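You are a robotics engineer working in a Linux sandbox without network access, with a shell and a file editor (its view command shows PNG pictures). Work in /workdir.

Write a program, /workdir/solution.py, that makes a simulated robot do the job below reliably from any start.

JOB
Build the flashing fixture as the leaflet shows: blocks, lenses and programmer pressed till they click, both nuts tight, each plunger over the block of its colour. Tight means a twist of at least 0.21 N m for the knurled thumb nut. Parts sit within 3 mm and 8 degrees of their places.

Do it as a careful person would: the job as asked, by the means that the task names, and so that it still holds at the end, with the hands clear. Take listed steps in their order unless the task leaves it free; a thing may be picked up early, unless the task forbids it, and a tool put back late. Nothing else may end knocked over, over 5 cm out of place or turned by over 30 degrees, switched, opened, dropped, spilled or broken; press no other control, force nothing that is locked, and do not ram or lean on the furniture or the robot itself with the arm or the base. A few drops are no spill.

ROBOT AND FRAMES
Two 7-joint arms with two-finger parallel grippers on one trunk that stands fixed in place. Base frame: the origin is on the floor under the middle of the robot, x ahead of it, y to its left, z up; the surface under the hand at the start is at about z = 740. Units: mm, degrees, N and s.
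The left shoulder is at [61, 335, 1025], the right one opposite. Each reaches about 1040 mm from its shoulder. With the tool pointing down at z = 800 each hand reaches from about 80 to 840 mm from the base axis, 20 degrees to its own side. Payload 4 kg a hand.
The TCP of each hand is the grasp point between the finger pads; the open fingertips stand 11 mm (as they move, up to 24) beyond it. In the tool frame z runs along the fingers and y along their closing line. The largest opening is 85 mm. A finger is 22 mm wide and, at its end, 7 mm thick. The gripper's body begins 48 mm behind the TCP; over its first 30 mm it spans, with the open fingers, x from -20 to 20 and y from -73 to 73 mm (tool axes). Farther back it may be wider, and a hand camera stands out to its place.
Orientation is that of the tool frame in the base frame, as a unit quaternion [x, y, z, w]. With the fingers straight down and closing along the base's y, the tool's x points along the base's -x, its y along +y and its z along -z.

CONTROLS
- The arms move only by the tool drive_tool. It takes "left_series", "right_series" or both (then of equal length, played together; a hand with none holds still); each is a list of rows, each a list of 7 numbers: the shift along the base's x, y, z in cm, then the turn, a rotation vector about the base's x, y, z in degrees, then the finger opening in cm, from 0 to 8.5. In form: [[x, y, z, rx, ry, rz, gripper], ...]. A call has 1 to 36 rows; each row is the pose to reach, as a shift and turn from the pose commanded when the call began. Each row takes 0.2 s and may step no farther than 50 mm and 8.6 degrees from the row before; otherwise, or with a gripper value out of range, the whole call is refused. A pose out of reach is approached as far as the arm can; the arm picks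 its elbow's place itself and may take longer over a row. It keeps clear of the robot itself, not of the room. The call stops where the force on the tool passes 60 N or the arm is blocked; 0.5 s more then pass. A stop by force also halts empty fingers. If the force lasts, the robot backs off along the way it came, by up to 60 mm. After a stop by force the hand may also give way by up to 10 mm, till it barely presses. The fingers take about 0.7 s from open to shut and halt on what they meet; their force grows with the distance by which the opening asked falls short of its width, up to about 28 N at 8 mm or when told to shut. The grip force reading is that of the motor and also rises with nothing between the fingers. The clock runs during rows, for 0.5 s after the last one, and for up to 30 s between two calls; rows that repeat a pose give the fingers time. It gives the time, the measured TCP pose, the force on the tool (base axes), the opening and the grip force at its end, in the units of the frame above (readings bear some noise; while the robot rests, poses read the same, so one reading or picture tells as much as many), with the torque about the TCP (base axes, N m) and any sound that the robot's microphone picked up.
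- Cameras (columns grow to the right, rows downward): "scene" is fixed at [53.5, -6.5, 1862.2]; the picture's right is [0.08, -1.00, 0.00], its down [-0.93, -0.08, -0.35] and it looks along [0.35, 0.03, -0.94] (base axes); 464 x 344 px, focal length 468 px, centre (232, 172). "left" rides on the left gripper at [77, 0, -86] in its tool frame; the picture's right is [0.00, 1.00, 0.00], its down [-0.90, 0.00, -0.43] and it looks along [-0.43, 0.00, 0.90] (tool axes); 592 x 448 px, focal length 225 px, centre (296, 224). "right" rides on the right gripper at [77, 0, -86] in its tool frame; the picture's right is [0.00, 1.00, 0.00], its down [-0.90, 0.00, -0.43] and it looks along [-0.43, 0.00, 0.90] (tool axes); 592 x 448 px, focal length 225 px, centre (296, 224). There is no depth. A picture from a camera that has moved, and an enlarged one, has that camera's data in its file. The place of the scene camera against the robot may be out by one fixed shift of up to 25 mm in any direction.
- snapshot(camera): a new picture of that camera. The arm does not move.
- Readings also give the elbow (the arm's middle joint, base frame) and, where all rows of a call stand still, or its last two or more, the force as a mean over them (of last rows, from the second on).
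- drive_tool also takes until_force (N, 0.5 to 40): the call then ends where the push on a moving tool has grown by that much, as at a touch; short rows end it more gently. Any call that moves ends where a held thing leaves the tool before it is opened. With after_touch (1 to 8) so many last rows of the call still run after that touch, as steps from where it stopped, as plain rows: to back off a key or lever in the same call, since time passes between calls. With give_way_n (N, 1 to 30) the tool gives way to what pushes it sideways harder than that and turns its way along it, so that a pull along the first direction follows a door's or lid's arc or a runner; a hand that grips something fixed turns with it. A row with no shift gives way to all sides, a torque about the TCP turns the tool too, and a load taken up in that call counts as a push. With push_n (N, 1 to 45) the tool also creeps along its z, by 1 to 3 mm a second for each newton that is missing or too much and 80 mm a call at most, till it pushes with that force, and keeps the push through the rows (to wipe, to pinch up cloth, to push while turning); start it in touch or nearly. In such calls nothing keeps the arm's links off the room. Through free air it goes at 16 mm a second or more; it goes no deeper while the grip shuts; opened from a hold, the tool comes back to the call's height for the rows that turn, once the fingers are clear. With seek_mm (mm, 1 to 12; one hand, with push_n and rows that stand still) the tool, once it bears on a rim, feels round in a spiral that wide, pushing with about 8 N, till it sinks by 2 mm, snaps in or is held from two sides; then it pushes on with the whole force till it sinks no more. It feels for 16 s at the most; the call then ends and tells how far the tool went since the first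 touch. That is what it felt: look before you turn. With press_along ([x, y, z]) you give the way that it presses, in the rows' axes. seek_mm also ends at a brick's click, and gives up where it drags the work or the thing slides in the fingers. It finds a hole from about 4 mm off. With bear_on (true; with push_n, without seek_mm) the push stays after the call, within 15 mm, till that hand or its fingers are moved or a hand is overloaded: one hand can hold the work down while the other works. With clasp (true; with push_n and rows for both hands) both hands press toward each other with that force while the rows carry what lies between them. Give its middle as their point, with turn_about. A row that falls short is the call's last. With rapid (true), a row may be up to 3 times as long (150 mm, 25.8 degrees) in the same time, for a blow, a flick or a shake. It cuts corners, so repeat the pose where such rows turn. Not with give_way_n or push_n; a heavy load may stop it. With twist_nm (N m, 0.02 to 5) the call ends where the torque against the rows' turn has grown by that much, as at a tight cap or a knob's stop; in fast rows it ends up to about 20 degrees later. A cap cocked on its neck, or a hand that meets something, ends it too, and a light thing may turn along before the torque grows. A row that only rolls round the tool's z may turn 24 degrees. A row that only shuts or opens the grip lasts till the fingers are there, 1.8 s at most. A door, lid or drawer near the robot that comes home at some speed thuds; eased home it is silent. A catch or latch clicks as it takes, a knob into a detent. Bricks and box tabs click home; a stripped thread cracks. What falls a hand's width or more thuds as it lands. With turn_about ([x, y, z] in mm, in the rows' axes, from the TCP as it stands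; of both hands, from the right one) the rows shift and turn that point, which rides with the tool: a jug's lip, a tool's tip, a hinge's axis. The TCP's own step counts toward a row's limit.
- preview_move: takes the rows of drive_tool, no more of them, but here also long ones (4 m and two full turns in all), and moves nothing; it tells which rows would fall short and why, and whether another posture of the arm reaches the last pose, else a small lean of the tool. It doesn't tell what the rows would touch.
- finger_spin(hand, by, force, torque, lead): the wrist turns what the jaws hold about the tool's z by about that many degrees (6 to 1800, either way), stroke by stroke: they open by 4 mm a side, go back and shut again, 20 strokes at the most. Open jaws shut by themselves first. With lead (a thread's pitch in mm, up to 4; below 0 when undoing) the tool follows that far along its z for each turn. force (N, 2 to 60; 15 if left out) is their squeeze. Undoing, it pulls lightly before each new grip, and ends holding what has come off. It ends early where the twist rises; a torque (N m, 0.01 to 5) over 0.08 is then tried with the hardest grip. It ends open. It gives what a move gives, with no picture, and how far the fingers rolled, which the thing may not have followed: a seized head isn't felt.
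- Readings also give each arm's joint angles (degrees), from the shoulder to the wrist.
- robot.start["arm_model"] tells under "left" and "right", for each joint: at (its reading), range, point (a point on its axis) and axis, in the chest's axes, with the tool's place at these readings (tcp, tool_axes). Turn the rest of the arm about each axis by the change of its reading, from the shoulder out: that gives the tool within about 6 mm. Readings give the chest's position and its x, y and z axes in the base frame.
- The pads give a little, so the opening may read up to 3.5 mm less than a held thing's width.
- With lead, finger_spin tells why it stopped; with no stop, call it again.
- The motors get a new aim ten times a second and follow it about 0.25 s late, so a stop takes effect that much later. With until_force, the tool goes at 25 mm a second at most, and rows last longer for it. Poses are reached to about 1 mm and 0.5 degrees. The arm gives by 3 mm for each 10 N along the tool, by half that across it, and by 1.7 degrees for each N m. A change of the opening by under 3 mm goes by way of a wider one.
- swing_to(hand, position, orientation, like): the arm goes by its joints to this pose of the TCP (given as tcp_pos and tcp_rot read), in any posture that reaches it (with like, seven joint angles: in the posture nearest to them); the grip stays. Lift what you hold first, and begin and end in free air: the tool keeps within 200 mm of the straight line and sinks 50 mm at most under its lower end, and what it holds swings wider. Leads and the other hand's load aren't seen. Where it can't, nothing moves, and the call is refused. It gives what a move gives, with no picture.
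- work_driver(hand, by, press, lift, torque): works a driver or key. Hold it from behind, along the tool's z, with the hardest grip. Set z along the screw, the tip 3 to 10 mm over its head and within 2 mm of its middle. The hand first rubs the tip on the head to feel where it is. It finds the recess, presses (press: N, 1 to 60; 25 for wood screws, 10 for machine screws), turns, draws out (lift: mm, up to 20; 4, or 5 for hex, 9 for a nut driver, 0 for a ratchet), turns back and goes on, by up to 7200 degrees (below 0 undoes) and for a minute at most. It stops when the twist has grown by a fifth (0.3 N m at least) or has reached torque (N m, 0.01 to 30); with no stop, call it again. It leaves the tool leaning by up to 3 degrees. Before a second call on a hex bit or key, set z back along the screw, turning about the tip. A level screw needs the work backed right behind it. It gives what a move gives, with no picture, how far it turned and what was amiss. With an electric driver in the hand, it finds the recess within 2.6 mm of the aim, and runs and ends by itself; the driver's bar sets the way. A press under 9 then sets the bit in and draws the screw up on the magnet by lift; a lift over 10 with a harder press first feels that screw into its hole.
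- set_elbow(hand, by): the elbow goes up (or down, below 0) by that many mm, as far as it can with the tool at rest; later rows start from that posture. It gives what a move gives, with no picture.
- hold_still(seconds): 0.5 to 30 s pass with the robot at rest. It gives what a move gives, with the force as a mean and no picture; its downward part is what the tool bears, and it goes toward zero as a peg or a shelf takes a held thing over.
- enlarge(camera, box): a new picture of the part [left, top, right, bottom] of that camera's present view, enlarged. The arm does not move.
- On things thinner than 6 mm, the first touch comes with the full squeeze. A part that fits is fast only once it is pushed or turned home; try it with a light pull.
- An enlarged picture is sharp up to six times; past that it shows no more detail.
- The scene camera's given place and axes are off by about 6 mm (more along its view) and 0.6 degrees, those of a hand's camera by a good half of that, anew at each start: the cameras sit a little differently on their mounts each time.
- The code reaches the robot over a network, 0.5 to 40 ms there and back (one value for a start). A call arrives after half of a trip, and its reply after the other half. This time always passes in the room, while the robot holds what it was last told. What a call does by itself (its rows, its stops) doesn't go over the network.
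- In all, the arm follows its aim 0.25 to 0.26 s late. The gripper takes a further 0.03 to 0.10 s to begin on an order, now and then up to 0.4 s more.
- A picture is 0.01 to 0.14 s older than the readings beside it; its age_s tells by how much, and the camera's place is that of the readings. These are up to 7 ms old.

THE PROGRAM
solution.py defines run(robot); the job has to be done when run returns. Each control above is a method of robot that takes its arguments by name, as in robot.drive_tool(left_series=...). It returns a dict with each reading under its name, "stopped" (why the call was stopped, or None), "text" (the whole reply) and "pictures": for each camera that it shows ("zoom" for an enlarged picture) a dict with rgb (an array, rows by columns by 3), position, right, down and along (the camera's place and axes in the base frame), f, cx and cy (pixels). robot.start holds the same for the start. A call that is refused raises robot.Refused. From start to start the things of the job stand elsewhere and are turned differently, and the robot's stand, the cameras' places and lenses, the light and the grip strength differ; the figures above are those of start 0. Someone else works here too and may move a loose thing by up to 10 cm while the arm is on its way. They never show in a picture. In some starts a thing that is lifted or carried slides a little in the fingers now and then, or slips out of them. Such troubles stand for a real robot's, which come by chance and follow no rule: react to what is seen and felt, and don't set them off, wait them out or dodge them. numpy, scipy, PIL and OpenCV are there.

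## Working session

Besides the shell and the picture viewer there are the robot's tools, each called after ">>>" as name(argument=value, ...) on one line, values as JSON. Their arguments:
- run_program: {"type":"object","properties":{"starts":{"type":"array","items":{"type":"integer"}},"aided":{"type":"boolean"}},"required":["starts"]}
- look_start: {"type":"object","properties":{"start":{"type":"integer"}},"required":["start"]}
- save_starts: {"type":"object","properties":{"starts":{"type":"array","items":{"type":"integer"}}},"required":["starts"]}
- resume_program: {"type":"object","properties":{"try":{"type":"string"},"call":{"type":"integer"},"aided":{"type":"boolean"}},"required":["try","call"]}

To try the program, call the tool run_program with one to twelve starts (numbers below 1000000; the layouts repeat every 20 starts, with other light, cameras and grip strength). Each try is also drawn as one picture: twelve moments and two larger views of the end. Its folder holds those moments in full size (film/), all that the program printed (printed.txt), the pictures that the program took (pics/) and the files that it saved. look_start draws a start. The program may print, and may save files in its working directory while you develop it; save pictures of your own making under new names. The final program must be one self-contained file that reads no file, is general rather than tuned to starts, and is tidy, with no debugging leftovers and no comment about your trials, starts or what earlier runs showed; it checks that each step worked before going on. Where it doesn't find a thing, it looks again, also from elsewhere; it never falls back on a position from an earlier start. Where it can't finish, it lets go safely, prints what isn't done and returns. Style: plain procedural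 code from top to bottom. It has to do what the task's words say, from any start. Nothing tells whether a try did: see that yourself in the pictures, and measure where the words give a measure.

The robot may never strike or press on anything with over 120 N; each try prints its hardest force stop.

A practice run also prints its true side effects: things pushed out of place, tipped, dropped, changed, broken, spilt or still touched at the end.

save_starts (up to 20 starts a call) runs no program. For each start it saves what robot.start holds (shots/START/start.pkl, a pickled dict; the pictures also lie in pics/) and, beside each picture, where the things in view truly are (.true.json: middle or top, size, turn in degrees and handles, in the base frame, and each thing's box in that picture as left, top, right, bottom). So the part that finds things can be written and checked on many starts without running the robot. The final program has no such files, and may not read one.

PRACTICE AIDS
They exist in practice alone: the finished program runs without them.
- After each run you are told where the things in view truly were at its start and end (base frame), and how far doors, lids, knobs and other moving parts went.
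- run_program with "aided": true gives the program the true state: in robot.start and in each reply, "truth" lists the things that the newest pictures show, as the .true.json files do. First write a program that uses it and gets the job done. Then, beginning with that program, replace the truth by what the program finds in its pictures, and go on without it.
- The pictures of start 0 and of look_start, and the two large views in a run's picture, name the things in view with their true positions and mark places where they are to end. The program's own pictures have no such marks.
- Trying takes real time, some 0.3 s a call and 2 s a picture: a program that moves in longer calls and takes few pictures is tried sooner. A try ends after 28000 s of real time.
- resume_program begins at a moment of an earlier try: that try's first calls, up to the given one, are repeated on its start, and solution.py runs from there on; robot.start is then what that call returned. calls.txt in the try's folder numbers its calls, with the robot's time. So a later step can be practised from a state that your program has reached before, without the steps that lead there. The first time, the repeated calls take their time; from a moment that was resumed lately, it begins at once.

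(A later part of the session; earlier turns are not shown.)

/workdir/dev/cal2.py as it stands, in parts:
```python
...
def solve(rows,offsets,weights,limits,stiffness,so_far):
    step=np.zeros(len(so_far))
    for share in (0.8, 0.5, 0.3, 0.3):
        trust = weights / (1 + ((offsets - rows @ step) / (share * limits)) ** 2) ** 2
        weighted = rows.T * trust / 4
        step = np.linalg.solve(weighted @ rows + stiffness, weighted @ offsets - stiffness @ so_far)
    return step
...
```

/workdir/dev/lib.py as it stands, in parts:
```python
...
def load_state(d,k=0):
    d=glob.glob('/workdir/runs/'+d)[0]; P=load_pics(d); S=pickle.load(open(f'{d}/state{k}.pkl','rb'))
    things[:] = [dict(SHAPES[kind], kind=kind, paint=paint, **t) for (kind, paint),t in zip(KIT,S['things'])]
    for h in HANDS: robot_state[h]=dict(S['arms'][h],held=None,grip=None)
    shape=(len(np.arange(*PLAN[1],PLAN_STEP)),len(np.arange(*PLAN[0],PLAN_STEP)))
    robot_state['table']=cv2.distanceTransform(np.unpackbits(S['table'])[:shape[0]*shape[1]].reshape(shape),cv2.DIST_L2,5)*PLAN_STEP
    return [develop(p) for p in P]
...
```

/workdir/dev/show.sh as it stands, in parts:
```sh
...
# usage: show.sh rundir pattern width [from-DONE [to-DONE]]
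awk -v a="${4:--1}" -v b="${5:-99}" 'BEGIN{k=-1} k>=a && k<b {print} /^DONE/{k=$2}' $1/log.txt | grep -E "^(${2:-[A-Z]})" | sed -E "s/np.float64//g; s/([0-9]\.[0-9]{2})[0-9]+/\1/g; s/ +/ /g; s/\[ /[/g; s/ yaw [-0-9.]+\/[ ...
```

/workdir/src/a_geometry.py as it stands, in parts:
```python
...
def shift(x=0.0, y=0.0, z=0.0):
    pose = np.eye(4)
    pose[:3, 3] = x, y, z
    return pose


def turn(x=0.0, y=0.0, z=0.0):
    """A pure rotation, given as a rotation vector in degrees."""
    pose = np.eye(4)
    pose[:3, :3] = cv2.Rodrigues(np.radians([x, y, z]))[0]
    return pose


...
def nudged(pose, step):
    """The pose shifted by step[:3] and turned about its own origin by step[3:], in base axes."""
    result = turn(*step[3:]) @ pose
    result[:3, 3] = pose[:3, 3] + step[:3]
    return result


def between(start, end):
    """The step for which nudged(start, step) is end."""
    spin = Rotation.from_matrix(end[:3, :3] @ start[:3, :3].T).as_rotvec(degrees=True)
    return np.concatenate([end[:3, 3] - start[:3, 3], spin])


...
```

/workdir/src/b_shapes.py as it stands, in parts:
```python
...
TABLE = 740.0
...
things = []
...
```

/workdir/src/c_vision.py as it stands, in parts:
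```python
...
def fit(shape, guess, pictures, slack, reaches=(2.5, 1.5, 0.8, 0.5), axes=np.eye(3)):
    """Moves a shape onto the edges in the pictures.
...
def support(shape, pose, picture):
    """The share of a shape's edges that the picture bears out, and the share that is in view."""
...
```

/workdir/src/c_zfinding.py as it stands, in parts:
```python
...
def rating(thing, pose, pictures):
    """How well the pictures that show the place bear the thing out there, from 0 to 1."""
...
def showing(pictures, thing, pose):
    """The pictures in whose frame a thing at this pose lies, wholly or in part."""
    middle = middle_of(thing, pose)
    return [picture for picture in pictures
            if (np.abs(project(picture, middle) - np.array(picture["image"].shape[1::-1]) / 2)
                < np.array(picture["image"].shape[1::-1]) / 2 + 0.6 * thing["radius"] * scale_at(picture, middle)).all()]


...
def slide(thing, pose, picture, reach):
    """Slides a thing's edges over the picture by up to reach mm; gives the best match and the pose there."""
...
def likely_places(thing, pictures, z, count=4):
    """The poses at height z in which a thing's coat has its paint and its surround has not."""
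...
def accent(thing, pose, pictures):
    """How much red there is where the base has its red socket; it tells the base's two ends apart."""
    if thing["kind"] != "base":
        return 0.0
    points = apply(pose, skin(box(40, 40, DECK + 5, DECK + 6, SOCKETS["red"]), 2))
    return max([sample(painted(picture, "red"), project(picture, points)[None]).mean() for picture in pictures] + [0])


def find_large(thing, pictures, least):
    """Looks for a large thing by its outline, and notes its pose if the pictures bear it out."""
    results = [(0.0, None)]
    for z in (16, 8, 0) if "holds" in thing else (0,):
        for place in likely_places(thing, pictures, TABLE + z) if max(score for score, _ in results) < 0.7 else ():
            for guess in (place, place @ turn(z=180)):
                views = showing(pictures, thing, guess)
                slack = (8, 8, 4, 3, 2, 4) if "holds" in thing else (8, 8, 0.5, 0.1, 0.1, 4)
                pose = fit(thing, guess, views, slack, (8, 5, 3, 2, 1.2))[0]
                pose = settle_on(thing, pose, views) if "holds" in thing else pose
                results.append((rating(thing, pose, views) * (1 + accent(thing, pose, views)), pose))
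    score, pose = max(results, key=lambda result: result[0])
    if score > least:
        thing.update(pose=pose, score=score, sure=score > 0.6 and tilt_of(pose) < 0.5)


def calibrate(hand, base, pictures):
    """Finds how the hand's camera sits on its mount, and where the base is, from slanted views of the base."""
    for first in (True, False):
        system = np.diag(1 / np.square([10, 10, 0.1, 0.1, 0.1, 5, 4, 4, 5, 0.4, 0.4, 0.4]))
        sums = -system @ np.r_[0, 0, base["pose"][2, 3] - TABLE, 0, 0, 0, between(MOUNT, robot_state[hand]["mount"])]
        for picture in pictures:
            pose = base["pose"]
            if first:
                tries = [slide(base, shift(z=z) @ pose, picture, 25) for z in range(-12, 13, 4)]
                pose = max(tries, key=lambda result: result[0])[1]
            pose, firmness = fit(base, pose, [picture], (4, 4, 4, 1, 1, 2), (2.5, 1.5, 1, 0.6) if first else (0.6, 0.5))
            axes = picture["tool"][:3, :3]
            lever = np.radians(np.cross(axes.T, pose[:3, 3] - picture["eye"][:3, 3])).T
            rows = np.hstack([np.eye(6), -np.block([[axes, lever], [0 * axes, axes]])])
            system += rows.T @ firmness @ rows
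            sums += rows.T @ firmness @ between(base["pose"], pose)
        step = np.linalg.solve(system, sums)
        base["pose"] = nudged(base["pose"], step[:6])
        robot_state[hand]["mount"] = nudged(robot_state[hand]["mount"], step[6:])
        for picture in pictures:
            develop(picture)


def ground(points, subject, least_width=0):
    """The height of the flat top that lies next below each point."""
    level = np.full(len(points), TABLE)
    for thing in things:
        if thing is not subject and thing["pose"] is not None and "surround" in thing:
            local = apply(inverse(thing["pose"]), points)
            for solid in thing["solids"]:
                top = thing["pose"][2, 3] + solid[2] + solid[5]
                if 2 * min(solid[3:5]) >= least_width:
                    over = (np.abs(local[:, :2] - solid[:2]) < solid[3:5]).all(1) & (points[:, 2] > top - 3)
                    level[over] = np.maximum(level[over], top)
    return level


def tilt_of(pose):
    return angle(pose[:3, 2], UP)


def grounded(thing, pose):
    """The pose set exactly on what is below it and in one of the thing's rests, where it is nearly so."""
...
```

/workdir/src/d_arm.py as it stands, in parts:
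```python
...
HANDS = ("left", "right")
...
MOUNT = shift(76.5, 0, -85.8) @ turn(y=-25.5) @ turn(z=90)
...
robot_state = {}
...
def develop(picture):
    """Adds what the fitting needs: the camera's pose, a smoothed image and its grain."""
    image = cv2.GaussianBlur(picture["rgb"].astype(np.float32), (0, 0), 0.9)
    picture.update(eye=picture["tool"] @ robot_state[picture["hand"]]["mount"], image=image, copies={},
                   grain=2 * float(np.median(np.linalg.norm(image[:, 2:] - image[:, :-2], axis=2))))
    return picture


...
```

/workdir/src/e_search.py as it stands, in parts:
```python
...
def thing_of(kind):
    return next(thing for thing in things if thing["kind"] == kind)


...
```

```bash
cd /workdir; python3 - <<'E'
s=open('src/c_zfinding.py').read()
a=s.index('def calibrate('); b=s.index('def ground(')
s=s[:a]+'''def base_in(picture, base):
    """The base's pose as one picture has it, and how firmly; no firmness at all where the picture doesn't bear it out."""
    for guess in (base["pose"], *(shift(z=z) @ base["pose"] @ turn(z=yaw) for yaw in (0, -2, 2) for z in (0, -8, 8))):
        guess = guess if guess is base["pose"] else slide(base, guess, picture, 25)[1]
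        pose, firmness = fit(base, guess, [picture], (4, 4, 4, 1, 1, 2), (4, 2.5, 1.5, 1, 0.6, 0.5))
        edges, share = support(base, pose, picture)
        if edges > 0.7 or share < 0.3:
            break
    return pose, firmness * (edges > 0.7 and share > 0.3)


def calibrate(base, pictures):
    """Finds how the hand cameras sit on their mounts, and where the base is, from many views of the base."""
    for _ in range(3):
        system = np.diag(1 / np.square([10, 10, 0.1, 0.1, 0.1, 5] + [4, 4, 5, 0.4, 0.4, 0.4] * 2))
        sums = -system @ np.r_[0, 0, base["pose"][2, 3] - TABLE, 0, 0, 0,
                               np.ravel([between(MOUNT, robot_state[hand]["mount"]) for hand in HANDS])]
        for picture in showing(pictures, base, base["pose"]):
            pose, firmness = base_in(picture, base)
            axes = picture["tool"][:3, :3]
            lever = np.radians(np.cross(axes.T, pose[:3, 3] - picture["eye"][:3, 3])).T
            mount = -np.block([[axes, lever], [0 * axes, axes]])
            rows = np.hstack([np.eye(6)] + [mount * (picture["hand"] == hand) for hand in HANDS])
            system += rows.T @ firmness @ rows
            sums += rows.T @ firmness @ between(base["pose"], pose)
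        steps = np.linalg.solve(system, sums).reshape(3, 6)
        base["pose"] = nudged(base["pose"], steps[0])
        for hand, step in zip(HANDS, steps[1:]):
            robot_state[hand]["mount"] = nudged(robot_state[hand]["mount"], step)
        for picture in pictures:
            develop(picture)


'''+s[b:]
a=s.index('def find_large('); b=s.index('def base_in(')
s=s[:a]+'''def find_large(thing, pictures, least):
    """Looks for a large thing by its outline, and notes its pose if the pictures bear it out.

    The plate and the bar lie on their rails as a rule; if they aren't found there, they may lie lower or aslant.
    """
    flat, aslant = (8, 8, 0.5, 0.1, 0.1, 4), (8, 8, 4, 3, 2, 4)
    best = (0.0, None)
    for z, slack in ((16, flat), (0, flat), (4, flat), (9, aslant)) if "holds" in thing else ((0, flat),):
        for place in likely_places(thing, pictures, TABLE + z) if best[0] < 0.65 else ():
            for guess in (place, place @ turn(z=180)):
                views = showing(pictures, thing, guess)
                pose = fit(thing, guess, views, slack, (8, 5, 3, 2, 1.2, 0.8))[0]
                score = rating(thing, pose, views) * (1 + accent(thing, pose, views))
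                best = (score, pose) if score > best[0] + 0.03 else best
    if best[0] > least:
        pose = grounded(thing, best[1]) if "holds" in thing else best[1]
        thing.update(pose=pose, score=best[0], sure=best[0] > 0.65 and tilt_of(pose) < 0.5)


'''+s[b:]
open('src/c_zfinding.py','w').write(s)
E
export OMP_NUM_THREADS=1 OPENBLAS_NUM_THREADS=1; cat > dev/e6.py <<'E'
exec(open('/workdir/dev/lib.py').read())
from multiprocessing import Pool
cv2.setNumThreads(1)
def one(run):
    P=load_state(run)[:20]; t0=time.time(); S=[p for p in P if p['f']<450]
    for t in things: t['pose']=None
    for h in HANDS: robot_state[h]['mount']=MOUNT
    for p in P: develop(p)
    base=things[0]; find_large(base,S,.3); sc=base['score']
    calibrate(base,P)
    sup=[support(base,base['pose'],p) for p in P]
    for k in ("rack tray", "rail tray", "plate", "bar", "leaflet"): find_large(thing_of(k),S,.15)
    print(run,round(sc,2),base['pose'][:2,3],[between(MOUNT,robot_state[h]['mount']) for h in HANDS],'\n   ',np.array([a for a,b in sup if b>.3]),np.array([t['score'] for t in things[1:6]]),[round(t['pose'][2,3],1) for t in things[4:6]],round(time.time()-t0),flush=True)
with Pool(2) as p: p.map(one,[os.path.basename(d) for d in sorted(glob.glob('runs/'+sys.argv[1]))],1)
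E
python3 dev/e6.py '015_*' | sed 's/np.float64//g; s/array//g; s/  */ /g'
```

```text
015_start100 0.55 [440.04 29.79] [([ 0.85, 0.18, -3.09, 0.53, -0.14, -0.11]), ([-0.24, 3.97, 2.77, 0.13, 0.06, 0.09])] 
 [0.83 0.9 0.85 0.93 0.96 0.93 0.96 0.93 0.96 0.9 0.97 0.88] [0.39 0.84 0.69 0.93 0.78] [(755.9), (755.9)] 12
015_start103 1.18 [490.31 30.14] [([ 2.72, 1.31, 1.4 , -0.16, -0.41, -0.09]), ([ 1. , 0.41, 2.19, 0.09, -0.14, -0.5 ])] 
 [0.86 0.9 0.86 0.93 0.96 0.9 0.95 0.97 0.96 0.92 0.98 0.87] [0.42 0.84 0.57 0.94 0.8 ] [(755.9), (755.9)] 12
015_start104 0.56 [462.05 205.86] [([-5.11, 2.57, 9.64, -0.2 , 0.2 , -0.04]), ([ 0.85, 2.27, -4.82, -0.4 , -0.09, 0.04])] 
 [0.83 0.84 0.91 0.87 0.99 0.89 0.91 0.88 0.99 0.97 0.91 0.88] [0.45 0.87 0.79 0.89 0.94] [(755.9), (755.9)] 12
015_start105 1.01 [489.91 129.83] [([-0.14, -1.62, -0.9 , -0.01, 0.23, -0.11]), ([-5.22, 0.25, 8.59, -0.04, -0.01, 0. ])] 
 [0.88 0.88 0.9 0.93 0.96 0.94 0.95 0.91 0.91 0.9 0.96 0.87] [0.45 0.85 0.75 0.99 0.99] [(756.0), (756.0)] 12
015_start107 0.86 [639.94 80.04] [([ 0.91, 1.71, -3.82, -0.07, 0.1 , 0.12]), ([ 0.91, -0.86, 0.54, -0.33, -0.39, -0.14])] 
 [0.9 0.88 0.9 0.87 0.97 0.96 0.89 0.89 0.96 0.91 0.97 0.87] [0.47 0.89 1. 1. 0.9 ] [(755.9), (755.9)] 11
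015_start110 0.95 [490.17 129.47] [([ 2.26, -3.69, 1.99, 0.22, 0.24, -0.13]), ([-0.53, 0.66, 1.9 , 0.23, 0.38, 0.04])] 
 [0.87 0.87 0.91 0.93 0.96 0.92 0.96 0.91 0.94 0.92 0.96 0.87] [0.48 0.5 0.74 0.99 1. ] [(755.9), (755.9)] 11
015_start117 0.82 [489.92 30.32] [([ 2.88, 1.5 , -0.19, -0.11, 0.2 , 0.01]), ([ 2.54, -1.52, -2.91, 0.01, -0.04, -0.23])] 
 [0.9 0.89 0.85 0.89 0.95 0.86 0.96 0.94 0.97 0.92 0.98 0.89] [0.4 0.82 0.64 0.95 0.82] [(756.0), (756.0)] 11
015_start118 0.63 [490.33 -20.14] [([-2.44, 1.01, 0.64, 0.16, 0.31, 0.53]), ([-3.22, 1.1 , 3.63, -0.03, -0.29, 0.23])] 
 [0.8 0.84 0.85 0.92 0.96 0.94 0.92 0.96 0.91 0.89 0.93 0.9 ] [0.35 0.79 0.82 0.91 0.63] [(756.0), (756.0)] 13
```

```bash
cd /workdir; ls; wc -l src/*; cat build.py; cat dev/hooks.py
```

```text
a.png
b.png
build.py
dev
m.py
pics
runs
shots
solution.py
src
start0
  140 src/a_geometry.py
  161 src/b_shapes.py
  152 src/c_vision.py
  343 src/c_zfinding.py
  345 src/d_arm.py
  161 src/e_planning.py
  134 src/e_search.py
  430 src/f_work.py
 1866 total
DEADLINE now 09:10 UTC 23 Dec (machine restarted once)
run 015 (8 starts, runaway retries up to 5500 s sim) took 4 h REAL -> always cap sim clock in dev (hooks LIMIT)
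import sys,glob,re
src=''.join(open(f).read() for f in sorted(glob.glob('src/*.py')))
if 'final' in sys.argv:
    src=''.join(l for l in src.splitlines(True) if not l.rstrip().endswith('#DEV'))
else:
    src+=open('dev/hooks.py').read()
    for f in sys.argv[1:]: src+='\n'+open(f).read()
open('solution.py','w').write(src)


import pickle as _pickle, time as _time
np.set_printoptions(precision=2, suppress=True, linewidth=200)
_LOG = open('log.txt', 'w'); _T0 = _time.time(); _N = [0, 0]
def log(*a): print(*a, file=_LOG, flush=True)
_call = call
def call(control, **kw):
    t = _time.time()
    try: r = _call(control, **kw)
    except Exception as e:
        log('  !', control, repr(e)[:300]); raise
    _N[0] += 1
    h = kw.get('hand') or kw.get('camera') or ('left' if 'left_series' in kw else 'right')
    if control in ('enlarge', 'snapshot', 'hold_still'): return r
    extra = [f'{k}: {v}' for k, v in r.items() if not k.startswith(('left_', 'right_', 'left j', 'right j', 'chest')) and k not in ('clock', 'stopped', 'text', 'pictures', 'truth', 'arm_model')]
    opts = {k: (len(v) if k.endswith('series') else v) for k, v in kw.items() if k != 'hand'}
    if h + '_tcp_pos' in r:
        log(f"  #{_N[0]} {r['clock']} [{_time.time()-_T0:.0f}] {control[:5]} {opts} {r[h+'_tcp_pos']} F{r[h+'_force']} g{r[h+'_finger_gap']}/{r[h+'_grip_force']} j{[round(a) for a in r[h+'_joint angles']]}", *[e[:260] for e in extra])
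    else: log(f'  #{_N[0]}', control, opts, r['text'][:300].replace('\n', ' | '))
    return r
_take = take_picture
def take_picture(hand, *a, **k):
    p = _take(hand, *a, **k); _N[1] += 1; p['id'] = _N[1]
    q = {k: p[k] for k in ('hand', 'tool', 'f', 'centre', 'rgb', 'gap', 'id')}
    q['rgb'] = cv2.imencode('.jpg', p['rgb'][..., ::-1], [cv2.IMWRITE_JPEG_QUALITY, 97, cv2.IMWRITE_JPEG_SAMPLING_FACTOR, cv2.IMWRITE_JPEG_SAMPLING_FACTOR_444])[1]
    q['mount'] = robot_state[hand]['mount']; q['call'] = _N[0]
    q['poses'] = [t['pose'] for t in things]; q['grey'] = robot_state[hand].get('grey')
    q['held'] = next((i for i, t in enumerate(things) if t is robot_state[hand]['held']), None); q['grip'] = robot_state[hand]['grip']
    with open('pics.pkl', 'ab') as f: _pickle.dump(q, f)
    log(f'  pic {_N[1]} (call {_N[0]})')
    return p
_TRUTH = [[]]
_call2 = call
def call(control, **kw):
    r = _call2(control, **kw)
    if r.get('truth'): _TRUTH[0] = r['truth']
    return r
_CENTRE = dict(plunger=-12, block=12.5, ring=8, nut=7.5, bush=8, sleeve=20, programmer=15, plate=4, bar=5, base=58, lens=8)
def truth_error(t, pose):
    c = [x for x in _TRUTH[0] if t['kind'] in x['name'] and (t['paint'] not in SOCKETS or t['paint'] in x['name'])]
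    if not c: return None
    p = apply(pose, (0, 0, _CENTRE[t['kind']]))
    x = min(c, key=lambda x: np.linalg.norm(p - x['centre']))
    return 'T%s yaw %.1f/%s tilt %.1f/%s' % ((p - x['centre']).round(1), heading(pose[:3, 0]), x.get('yaw'), angle(pose[:3, 2], UP), x.get('tilt'))
def dump_state(n):
    log('DONE', 20 - n, 'call', _N[0], 'clock', robot_state['reading'].get('clock'))
    keep = ('pose', 'fitted', 'sure', 'places', 'score')
    S = dict(call=_N[0], left=n, things=[{k: t[k] for k in keep if k in t} for t in things],
             arms={h: {k: v for k, v in robot_state[h].items() if k not in ('held', 'grip')} for h in HANDS},
             table=np.packbits(robot_state['table'] > 0))
    _pickle.dump(S, open(f'state{20 - n}.pkl', 'wb'))
```

```bash
cd /workdir; cat src/a_geometry.py src/b_shapes.py
```

```text
"""Builds the flashing fixture: finds each part with the hand cameras, fits it, and checks it.

Units are mm, degrees and N. A pose is a 4 x 4 matrix in the robot's base frame.
"""
import cv2
import numpy as np
from numpy.linalg import inv as inverse
from scipy.spatial import cKDTree
from scipy.spatial.transform import Rotation

UP = np.array([0.0, 0.0, 1.0])


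# ---------------------------------------------------------------- poses and solids

def shift(x=0.0, y=0.0, z=0.0):
    pose = np.eye(4)
    pose[:3, 3] = x, y, z
    return pose


def turn(x=0.0, y=0.0, z=0.0):
    """A pure rotation, given as a rotation vector in degrees."""
    pose = np.eye(4)
    pose[:3, :3] = cv2.Rodrigues(np.radians([x, y, z]))[0]
    return pose


def apply(pose, points):
    return np.asarray(points, float) @ pose[:3, :3].T + pose[:3, 3]


def nudged(pose, step):
    """The pose shifted by step[:3] and turned about its own origin by step[3:], in base axes."""
    result = turn(*step[3:]) @ pose
    result[:3, 3] = pose[:3, 3] + step[:3]
    return result


def between(start, end):
    """The step for which nudged(start, step) is end."""
    spin = Rotation.from_matrix(end[:3, :3] @ start[:3, :3].T).as_rotvec(degrees=True)
    return np.concatenate([end[:3, 3] - start[:3, 3], spin])


def unit(vectors):
    vectors = np.asarray(vectors, float)
    return vectors / np.maximum(np.linalg.norm(vectors, axis=-1, keepdims=True), 1e-9)


def angle(a, b):
    return np.degrees(np.arccos(np.clip(unit(a) @ unit(b), -1, 1)))


def apart(a, b):
    """Horizontal distance between two poses."""
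    return np.linalg.norm(a[:2, 3] - b[:2, 3])


def heading(vector):
    return np.degrees(np.arctan2(vector[1], vector[0]))


def box(length, width, low, high, x=0.0, y=0.0):
    """A solid is its middle, its half sizes, and whether it is round about z."""
    return [x, y, (low + high) / 2, length / 2, width / 2, (high - low) / 2, 0]


def rod(diameter, low, high, x=0.0, y=0.0):
    return [x, y, (low + high) / 2, diameter / 2, diameter / 2, (high - low) / 2, 1]


def distance_to(solids, points):
    """Distance of each point from the nearest solid; negative inside."""
    nearest = np.full(len(points), np.inf)
    for solid in solids:
        d = np.abs(points - solid[:3])
        if solid[6]:
            d = np.column_stack([np.hypot(d[:, 0], d[:, 1]) - solid[3], d[:, 2] - solid[5]])
        else:
            d = d - solid[3:6]
        outside = np.maximum(d, 0)
        nearest = np.minimum(nearest, np.sqrt((outside * outside).sum(1)) + np.minimum(d.max(1), 0))
    return nearest


def hidden_by(solids, eye, points, margin=-0.2):
    """Whether the line from the eye to each point passes through a solid grown by margin."""
    solids = np.array(solids)[:, None]
    rays = points - eye
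    rays[np.abs(rays) < 1e-6] = 1e-6
    origin, half = eye - solids[..., :3], solids[..., 3:6] + margin
    a, b = (-half - origin) / rays, (half - origin) / rays
    enter, leave = np.minimum(a, b).max(2), np.maximum(a, b).min(2)
    square = (rays[:, :2] ** 2).sum(1)
    middle = -(rays[:, :2] * origin[..., :2]).sum(2) / square
    spread = middle ** 2 - ((origin[..., :2] ** 2).sum(2) - half[..., 0] ** 2) / square
    root = np.where(solids[..., 6], np.sqrt(np.maximum(spread, 0)), np.inf)
    enter, leave = np.maximum(enter, middle - root), np.minimum(leave, middle + root)
    return ((enter < leave) & (enter < 1) & (leave > 0)).any(0)


def line(start, end, spacing):
    """Points along a line, each with its tangent, as rows of six."""
    start, end = np.asarray(start, float), np.asarray(end, float)
    count = max(2, round(np.linalg.norm(end - start) / spacing))
    points = start + np.outer((np.arange(count) + 0.5) / count, end - start)
    return np.hstack([points, np.tile(unit(end - start), (count, 1))])


def circle(diameter, z, x=0.0, y=0.0, spacing=1.5):
    a = np.linspace(0, 2 * np.pi, max(10, round(np.pi * diameter / spacing)), endpoint=False)
    cos, sin, r = np.cos(a), np.sin(a), diameter / 2
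    return np.column_stack([x + r * cos, y + r * sin, z + 0 * a, -sin, cos, 0 * a])


def rectangle(length, width, z, x=0.0, y=0.0, spacing=1.5):
    corners = [(x + i * length / 2, y + j * width / 2, z) for i, j in ((-1, -1), (1, -1), (1, 1), (-1, 1))]
    return np.vstack([line(corners[k - 1], corners[k], spacing) for k in range(4)])


def creases(solid, spacing=1.5):
    """The edges of a solid, as points with tangents."""
    x, y, z, a, b, c, is_round = solid
    if is_round:
        return np.vstack([circle(2 * a, z + s * c, x, y, spacing) for s in (-1, 1)])
    uprights = [line((x + i * a, y + j * b, z - c), (x + i * a, y + j * b, z + c), spacing)
                for i in (-1, 1) for j in (-1, 1)]
    return np.vstack([rectangle(2 * a, 2 * b, z + s * c, x, y, spacing) for s in (-1, 1)] + uprights)


def skin(solid, spacing):
    """Points all over the surface of a solid."""
    x, y, z, a, b, c, is_round = solid
    grid = [np.linspace(-half, half, 2 + int(2 * half / spacing)) for half in (a, b, c)]
    points = np.stack(np.meshgrid(*grid), -1).reshape(-1, 3)
    points = points[(np.abs(points) > np.array([a, b, c]) - 1e-6).any(1)]
    if is_round:
        points[:, :2] *= np.minimum(1, a / np.maximum(np.hypot(*points[:, :2].T), 1e-6))[:, None]
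    return points + (x, y, z)


# ---------------------------------------------------------------- the things of the job

TABLE = 740.0
DECK = 24.0
POSTS = (-115.0, 115.0)
SOCKETS = {"red": -62.0, "yellow": 0.0, "blue": 62.0}
LAMPS = {"green": (-88.0, -44.0), "red": (-26.0, -44.0)}
HEADER = (86.0, -46.0)

# Hue and its tolerance, then the ranges of saturation and of brightness against the table's.
PAINTS = dict(red=(0, 12, 0.35, 1, 0.15, 9), orange=(22, 9, 0.4, 1, 0.15, 9), yellow=(47, 15, 0.35, 1, 0.15, 9),
              green=(130, 35, 0.3, 1, 0.15, 9), blue=(224, 14, 0.42, 1, 0.15, 9), deck=(212, 10, 0.18, 0.62, 0.3, 9),
              white=(0, 180, 0, 0.25, 0.7, 9), bright=(0, 180, 0, 0.25, 1.2, 9), dark=(0, 180, 0, 0.3, 0, 0.78),
              brass=(42, 24, 0.03, 1, 0.4, 9), table=(0, 180, 0, 0.22, 0.5, 1.7))


def shape(solids, coat, marks=(), sharp=None, spacing=1.5, **more):
    """A thing's solids, points that show its paint, its edges (those of the sharp solids, and marks) and its skin.

    A part also has its period (the turn after which it looks the same; 0 if it is round), its holds (the turn,
    width, foot and top of each place where the fingers may grip) and its rests (the tilts about x and y in
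    which it can lie, the usual one first, each with its period).
    """
    sharp = solids if sharp is None else sharp
    points = np.vstack([skin(solid, 3.5 if min(solid[3:5]) < 30 else 5 if solid[3] > 97 else 12) for solid in solids])
    points = points[distance_to(solids, points) > -0.5]
    middle = (points.min(0) + points.max(0)) / 2
    return dict(solids=solids, coat=np.asarray(coat, float)[:, :3], barrels=[solid for solid in sharp if solid[6]],
                edges=np.vstack([creases(solid, spacing) for solid in sharp] + list(marks)), skin=points,
                middle=middle, radius=np.linalg.norm(points - middle, axis=1).max(), **more)


def base_shape():
    slab = [box(279.6, 115.6, 0, DECK - 1)]
    posts = [rod(10, DECK, 95, x) for x in POSTS] + [rod(8, 95, 114.3, x) for x in POSTS]
    walls = [box(31 if j else 3, 3 if j else 31, DECK, DECK + 6, x + 14 * i, 14 * j)
             for x in SOCKETS.values() for i, j in ((-1, 0), (1, 0), (0, -1), (0, 1))]
    collars = [rod(16.1, DECK, DECK + 3, *lamp) for lamp in LAMPS.values()]
    pegs = [rod(8, DECK + 3, DECK + 13, *lamp) for lamp in LAMPS.values()]
    header = [box(30.2, 10.2, DECK, DECK + 6, *HEADER)]
    marks = [circle(3.2, DECK + 0.1, x + i, j, 0.8) for x in SOCKETS.values() for i in (-6, 6) for j in (-6, 6)]
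    marks += [rectangle(30.9, 30.9, DECK + 6, x) for x in SOCKETS.values()]
    marks += [circle(size, DECK + z, *lamp) for lamp in LAMPS.values() for size, z in ((22, 0.1), (16.1, 3))]
    marks += [creases(header[0], 2.5), creases(slab[0], 6)]
    return shape(slab + posts + walls + collars + pegs + header, rectangle(266, 104, DECK, spacing=15), marks, posts, 4,
                 surround=rectangle(310, 146, DECK, spacing=15))


def tray_shape(fittings, marks=()):
    rim = [box(309 if j else 4, 4 if j else 238, 0, 10, 152.5 * i, 117 * j) for i, j in ((-1, 0), (1, 0), (0, -1), (0, 1))]
    marks = [rectangle(length, length - 71, z, spacing=12) for length, z in ((309, 0), (309, 10), (302, 4))] + list(marks)
    return shape([box(309, 238, 0, 4)] + rim + fittings, rectangle(298, 227, 8, spacing=15), marks, fittings, 4,
                 surround=rectangle(333, 262, 8, spacing=15))


def leaflet_shape():
    steps = [box(193 - 0.62 * z, 420, z, z + 16, 0.31 * z) for z in range(0, 256, 16)]
    corners = [(-98, -211, 2), (60, -211, 257), (60, 211, 257), (-98, 211, 2)]
    marks = [line(corners[k - 1], corners[k], 10) for k in range(4)]
    surround = [line((-110, -205, 4), (-110, 205, 4), 20)] + [line((-94, y, 4), (-94, 1.2 * y, 4), 5) for y in (-215, 215)]
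    return shape(steps, line((-94, -208, 4), (-94, 208, 4), 10), marks, [], surround=np.vstack(surround))


def strip_shape(width, height, hole):
    holes = [circle(10.85, height, x) for x in POSTS] + [circle(hole, height, x) for x in SOCKETS.values()]
    return shape([box(259.8, width, 0, height)], rectangle(252, width - 9, height, spacing=10), holes, spacing=4,
                 surround=rectangle(276, width + 14, height, spacing=10), period=180,
                 holds=[(0, width, 0, height)], rests=[(0, 0, 180)])


def tube_shape(diameter, height):
    marks = [circle(12.5, 0), circle(12.5, height)]
    return shape([rod(diameter, 0, height)], circle((diameter + 12.5) / 2, height), marks,
                 period=0, flips=True, holds=[(0, diameter, 0, height)], rests=[(0, 0, 0), (0, 90, 180)])


def block_shape():
    body = [box(24, 24, 0.6, 15.3)]
    pins = [rod(2.2, 15, 25, i, j) for i in (-6, 6) for j in (-6, 6)]
    return shape(body + pins, skin(box(19, 19, 3, 13), 8), sharp=body,
                 period=90, holds=[(0, 24, 1, 15)], rests=[(0, 0, 90), (0, 90, 360), (0, 180, 90)])


def lens_shape():
    solids = [rod(15.9, 0, 8.3), rod(13, 8.3, 12.8), rod(7, 12.8, 15.5)]
    lens = shape(solids, skin(rod(11, 3, 12), 5), [circle(15.9, 0)], [], dome=(7.95, 8.25),
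                 period=0, holds=[(0, 16, 0, 8.5)], rests=[(0, 0, 0), (0, 90, 360), (0, 135, 360), (0, 180, 0)])
    return dict(lens, barrels=solids[:1])


def programmer_shape():
    solids = [box(35.1, 13.6, 8.1, 28.9), box(26, 6, 0, 8.1)]
    return shape(solids, skin(box(31, 10, 11, 26), 9), [rectangle(9, 3.4, 30)],
                 period=180, holds=[(0, 14, 9, 29), (90, 36, 9, 29)],
                 rests=[(0, 0, 180), (0, 90, 360), (90, 0, 360), (0, 180, 180)])


def ring_shape():
    return shape([rod(48.1, 6.7, 15.7), rod(39.5, 0, 6.7)], circle(43, 15.7, spacing=5), [circle(37.7, 15.7), circle(33, 0)],
                 period=0, holds=[(0, 48, 7, 16)], rests=[(0, 0, 0), (0, 90, 360), (0, 180, 0)])


def nut_shape():
    return shape([rod(30, 4.9, 14.9), rod(16, 0, 4.9)], circle(20, 15, spacing=3), [circle(10.3, 0), circle(10.3, 14.9)],
                 period=0, holds=[(0, 30, 5, 15)], rests=[(0, 0, 0), (0, 90, 360), (0, 180, 0)])


def plunger_shape():
    head, shaft = rod(22, 0, 12), rod(8, -35, 0)
    plunger = shape([head, shaft, rod(18, 12, 14), rod(5.1, -38, -35)], skin(rod(16, 3, 10), 6),
                    [circle(18, 14), circle(5.15, -38)], [head],
                    period=0, holds=[(0, 22, 0, 12), (0, 8, -34, -10)],
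                    rests=[(0, 79, 360), (0, 94, 360), (0, 108, 360), (0, 180, 0)], usual=2)
    return dict(plunger, barrels=[head, shaft])


SHAPES = {
    "base": base_shape(),
    "rail tray": tray_shape([box(8, 124, 4, 16, x, 36) for x in (-92, 92)]),
    "rack tray": tray_shape([box(23.6, 170, 4, 34, 106.3), box(12, 34, 4, 10.3, -104, -64)],
                            [circle(9, 34, 106.3, y) for y in SOCKETS.values()]),
    "leaflet": leaflet_shape(),
    "block": block_shape(),
    "lens": lens_shape(),
    "programmer": programmer_shape(),
    "bush": tube_shape(22, 16),
    "plate": strip_shape(53.8, 8, 40.8),
    "ring": ring_shape(),
    "sleeve": tube_shape(19.9, 40),
    "bar": strip_shape(28.2, 10, 8.7),
    "nut": nut_shape(),
    "plunger": plunger_shape(),
}

KIT = [("base", "deck"), ("rail tray", "dark"), ("rack tray", "dark"), ("leaflet", "bright"), ("plate", "orange"),
       ("bar", "bright"), ("programmer", "orange"), *[("lens", colour) for colour in LAMPS],
       *[(kind, colour) for kind in ("block", "plunger") for colour in SOCKETS],
       *[("bush", "brass")] * 2, *[("ring", "white")] * 3, *[("sleeve", "dark")] * 2, *[("nut", "white")] * 2]

things = []


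def fingertip_reach(gap):
    """How far the fingertips stand beyond the TCP at this opening."""
    return np.interp(gap, (0, 15, 30, 45, 60, 72, 85), (23.8, 24.3, 23.6, 21.7, 18.8, 15.5, 10.9))


def finger_solids(gap):
    tip = fingertip_reach(gap)
    solids = [box(40, 146, -100, -48)]
    for side in (-1, 1):
        for length, inner, outer, low, high in ((22, 0, 7, -38, 0), (23, 7, 13.5, -38, -5.5),
                                                (30, 0, 21, -44, -31), (36, 0, 34, -56, -37), (38, 0, 44, -75, -56)):
            outer = min(outer, 75 - gap / 2)
            solids.append(box(length, outer - inner, tip + low, tip + high, 0, side * (gap + inner + outer) / 2))
    return solids


WRIST_SOLIDS = [rod(92, -360, -85), box(38, 46, -130, -77, 78), box(28, 46, -130, -76, -45), box(60, 92, -185, -130, 55)]
```

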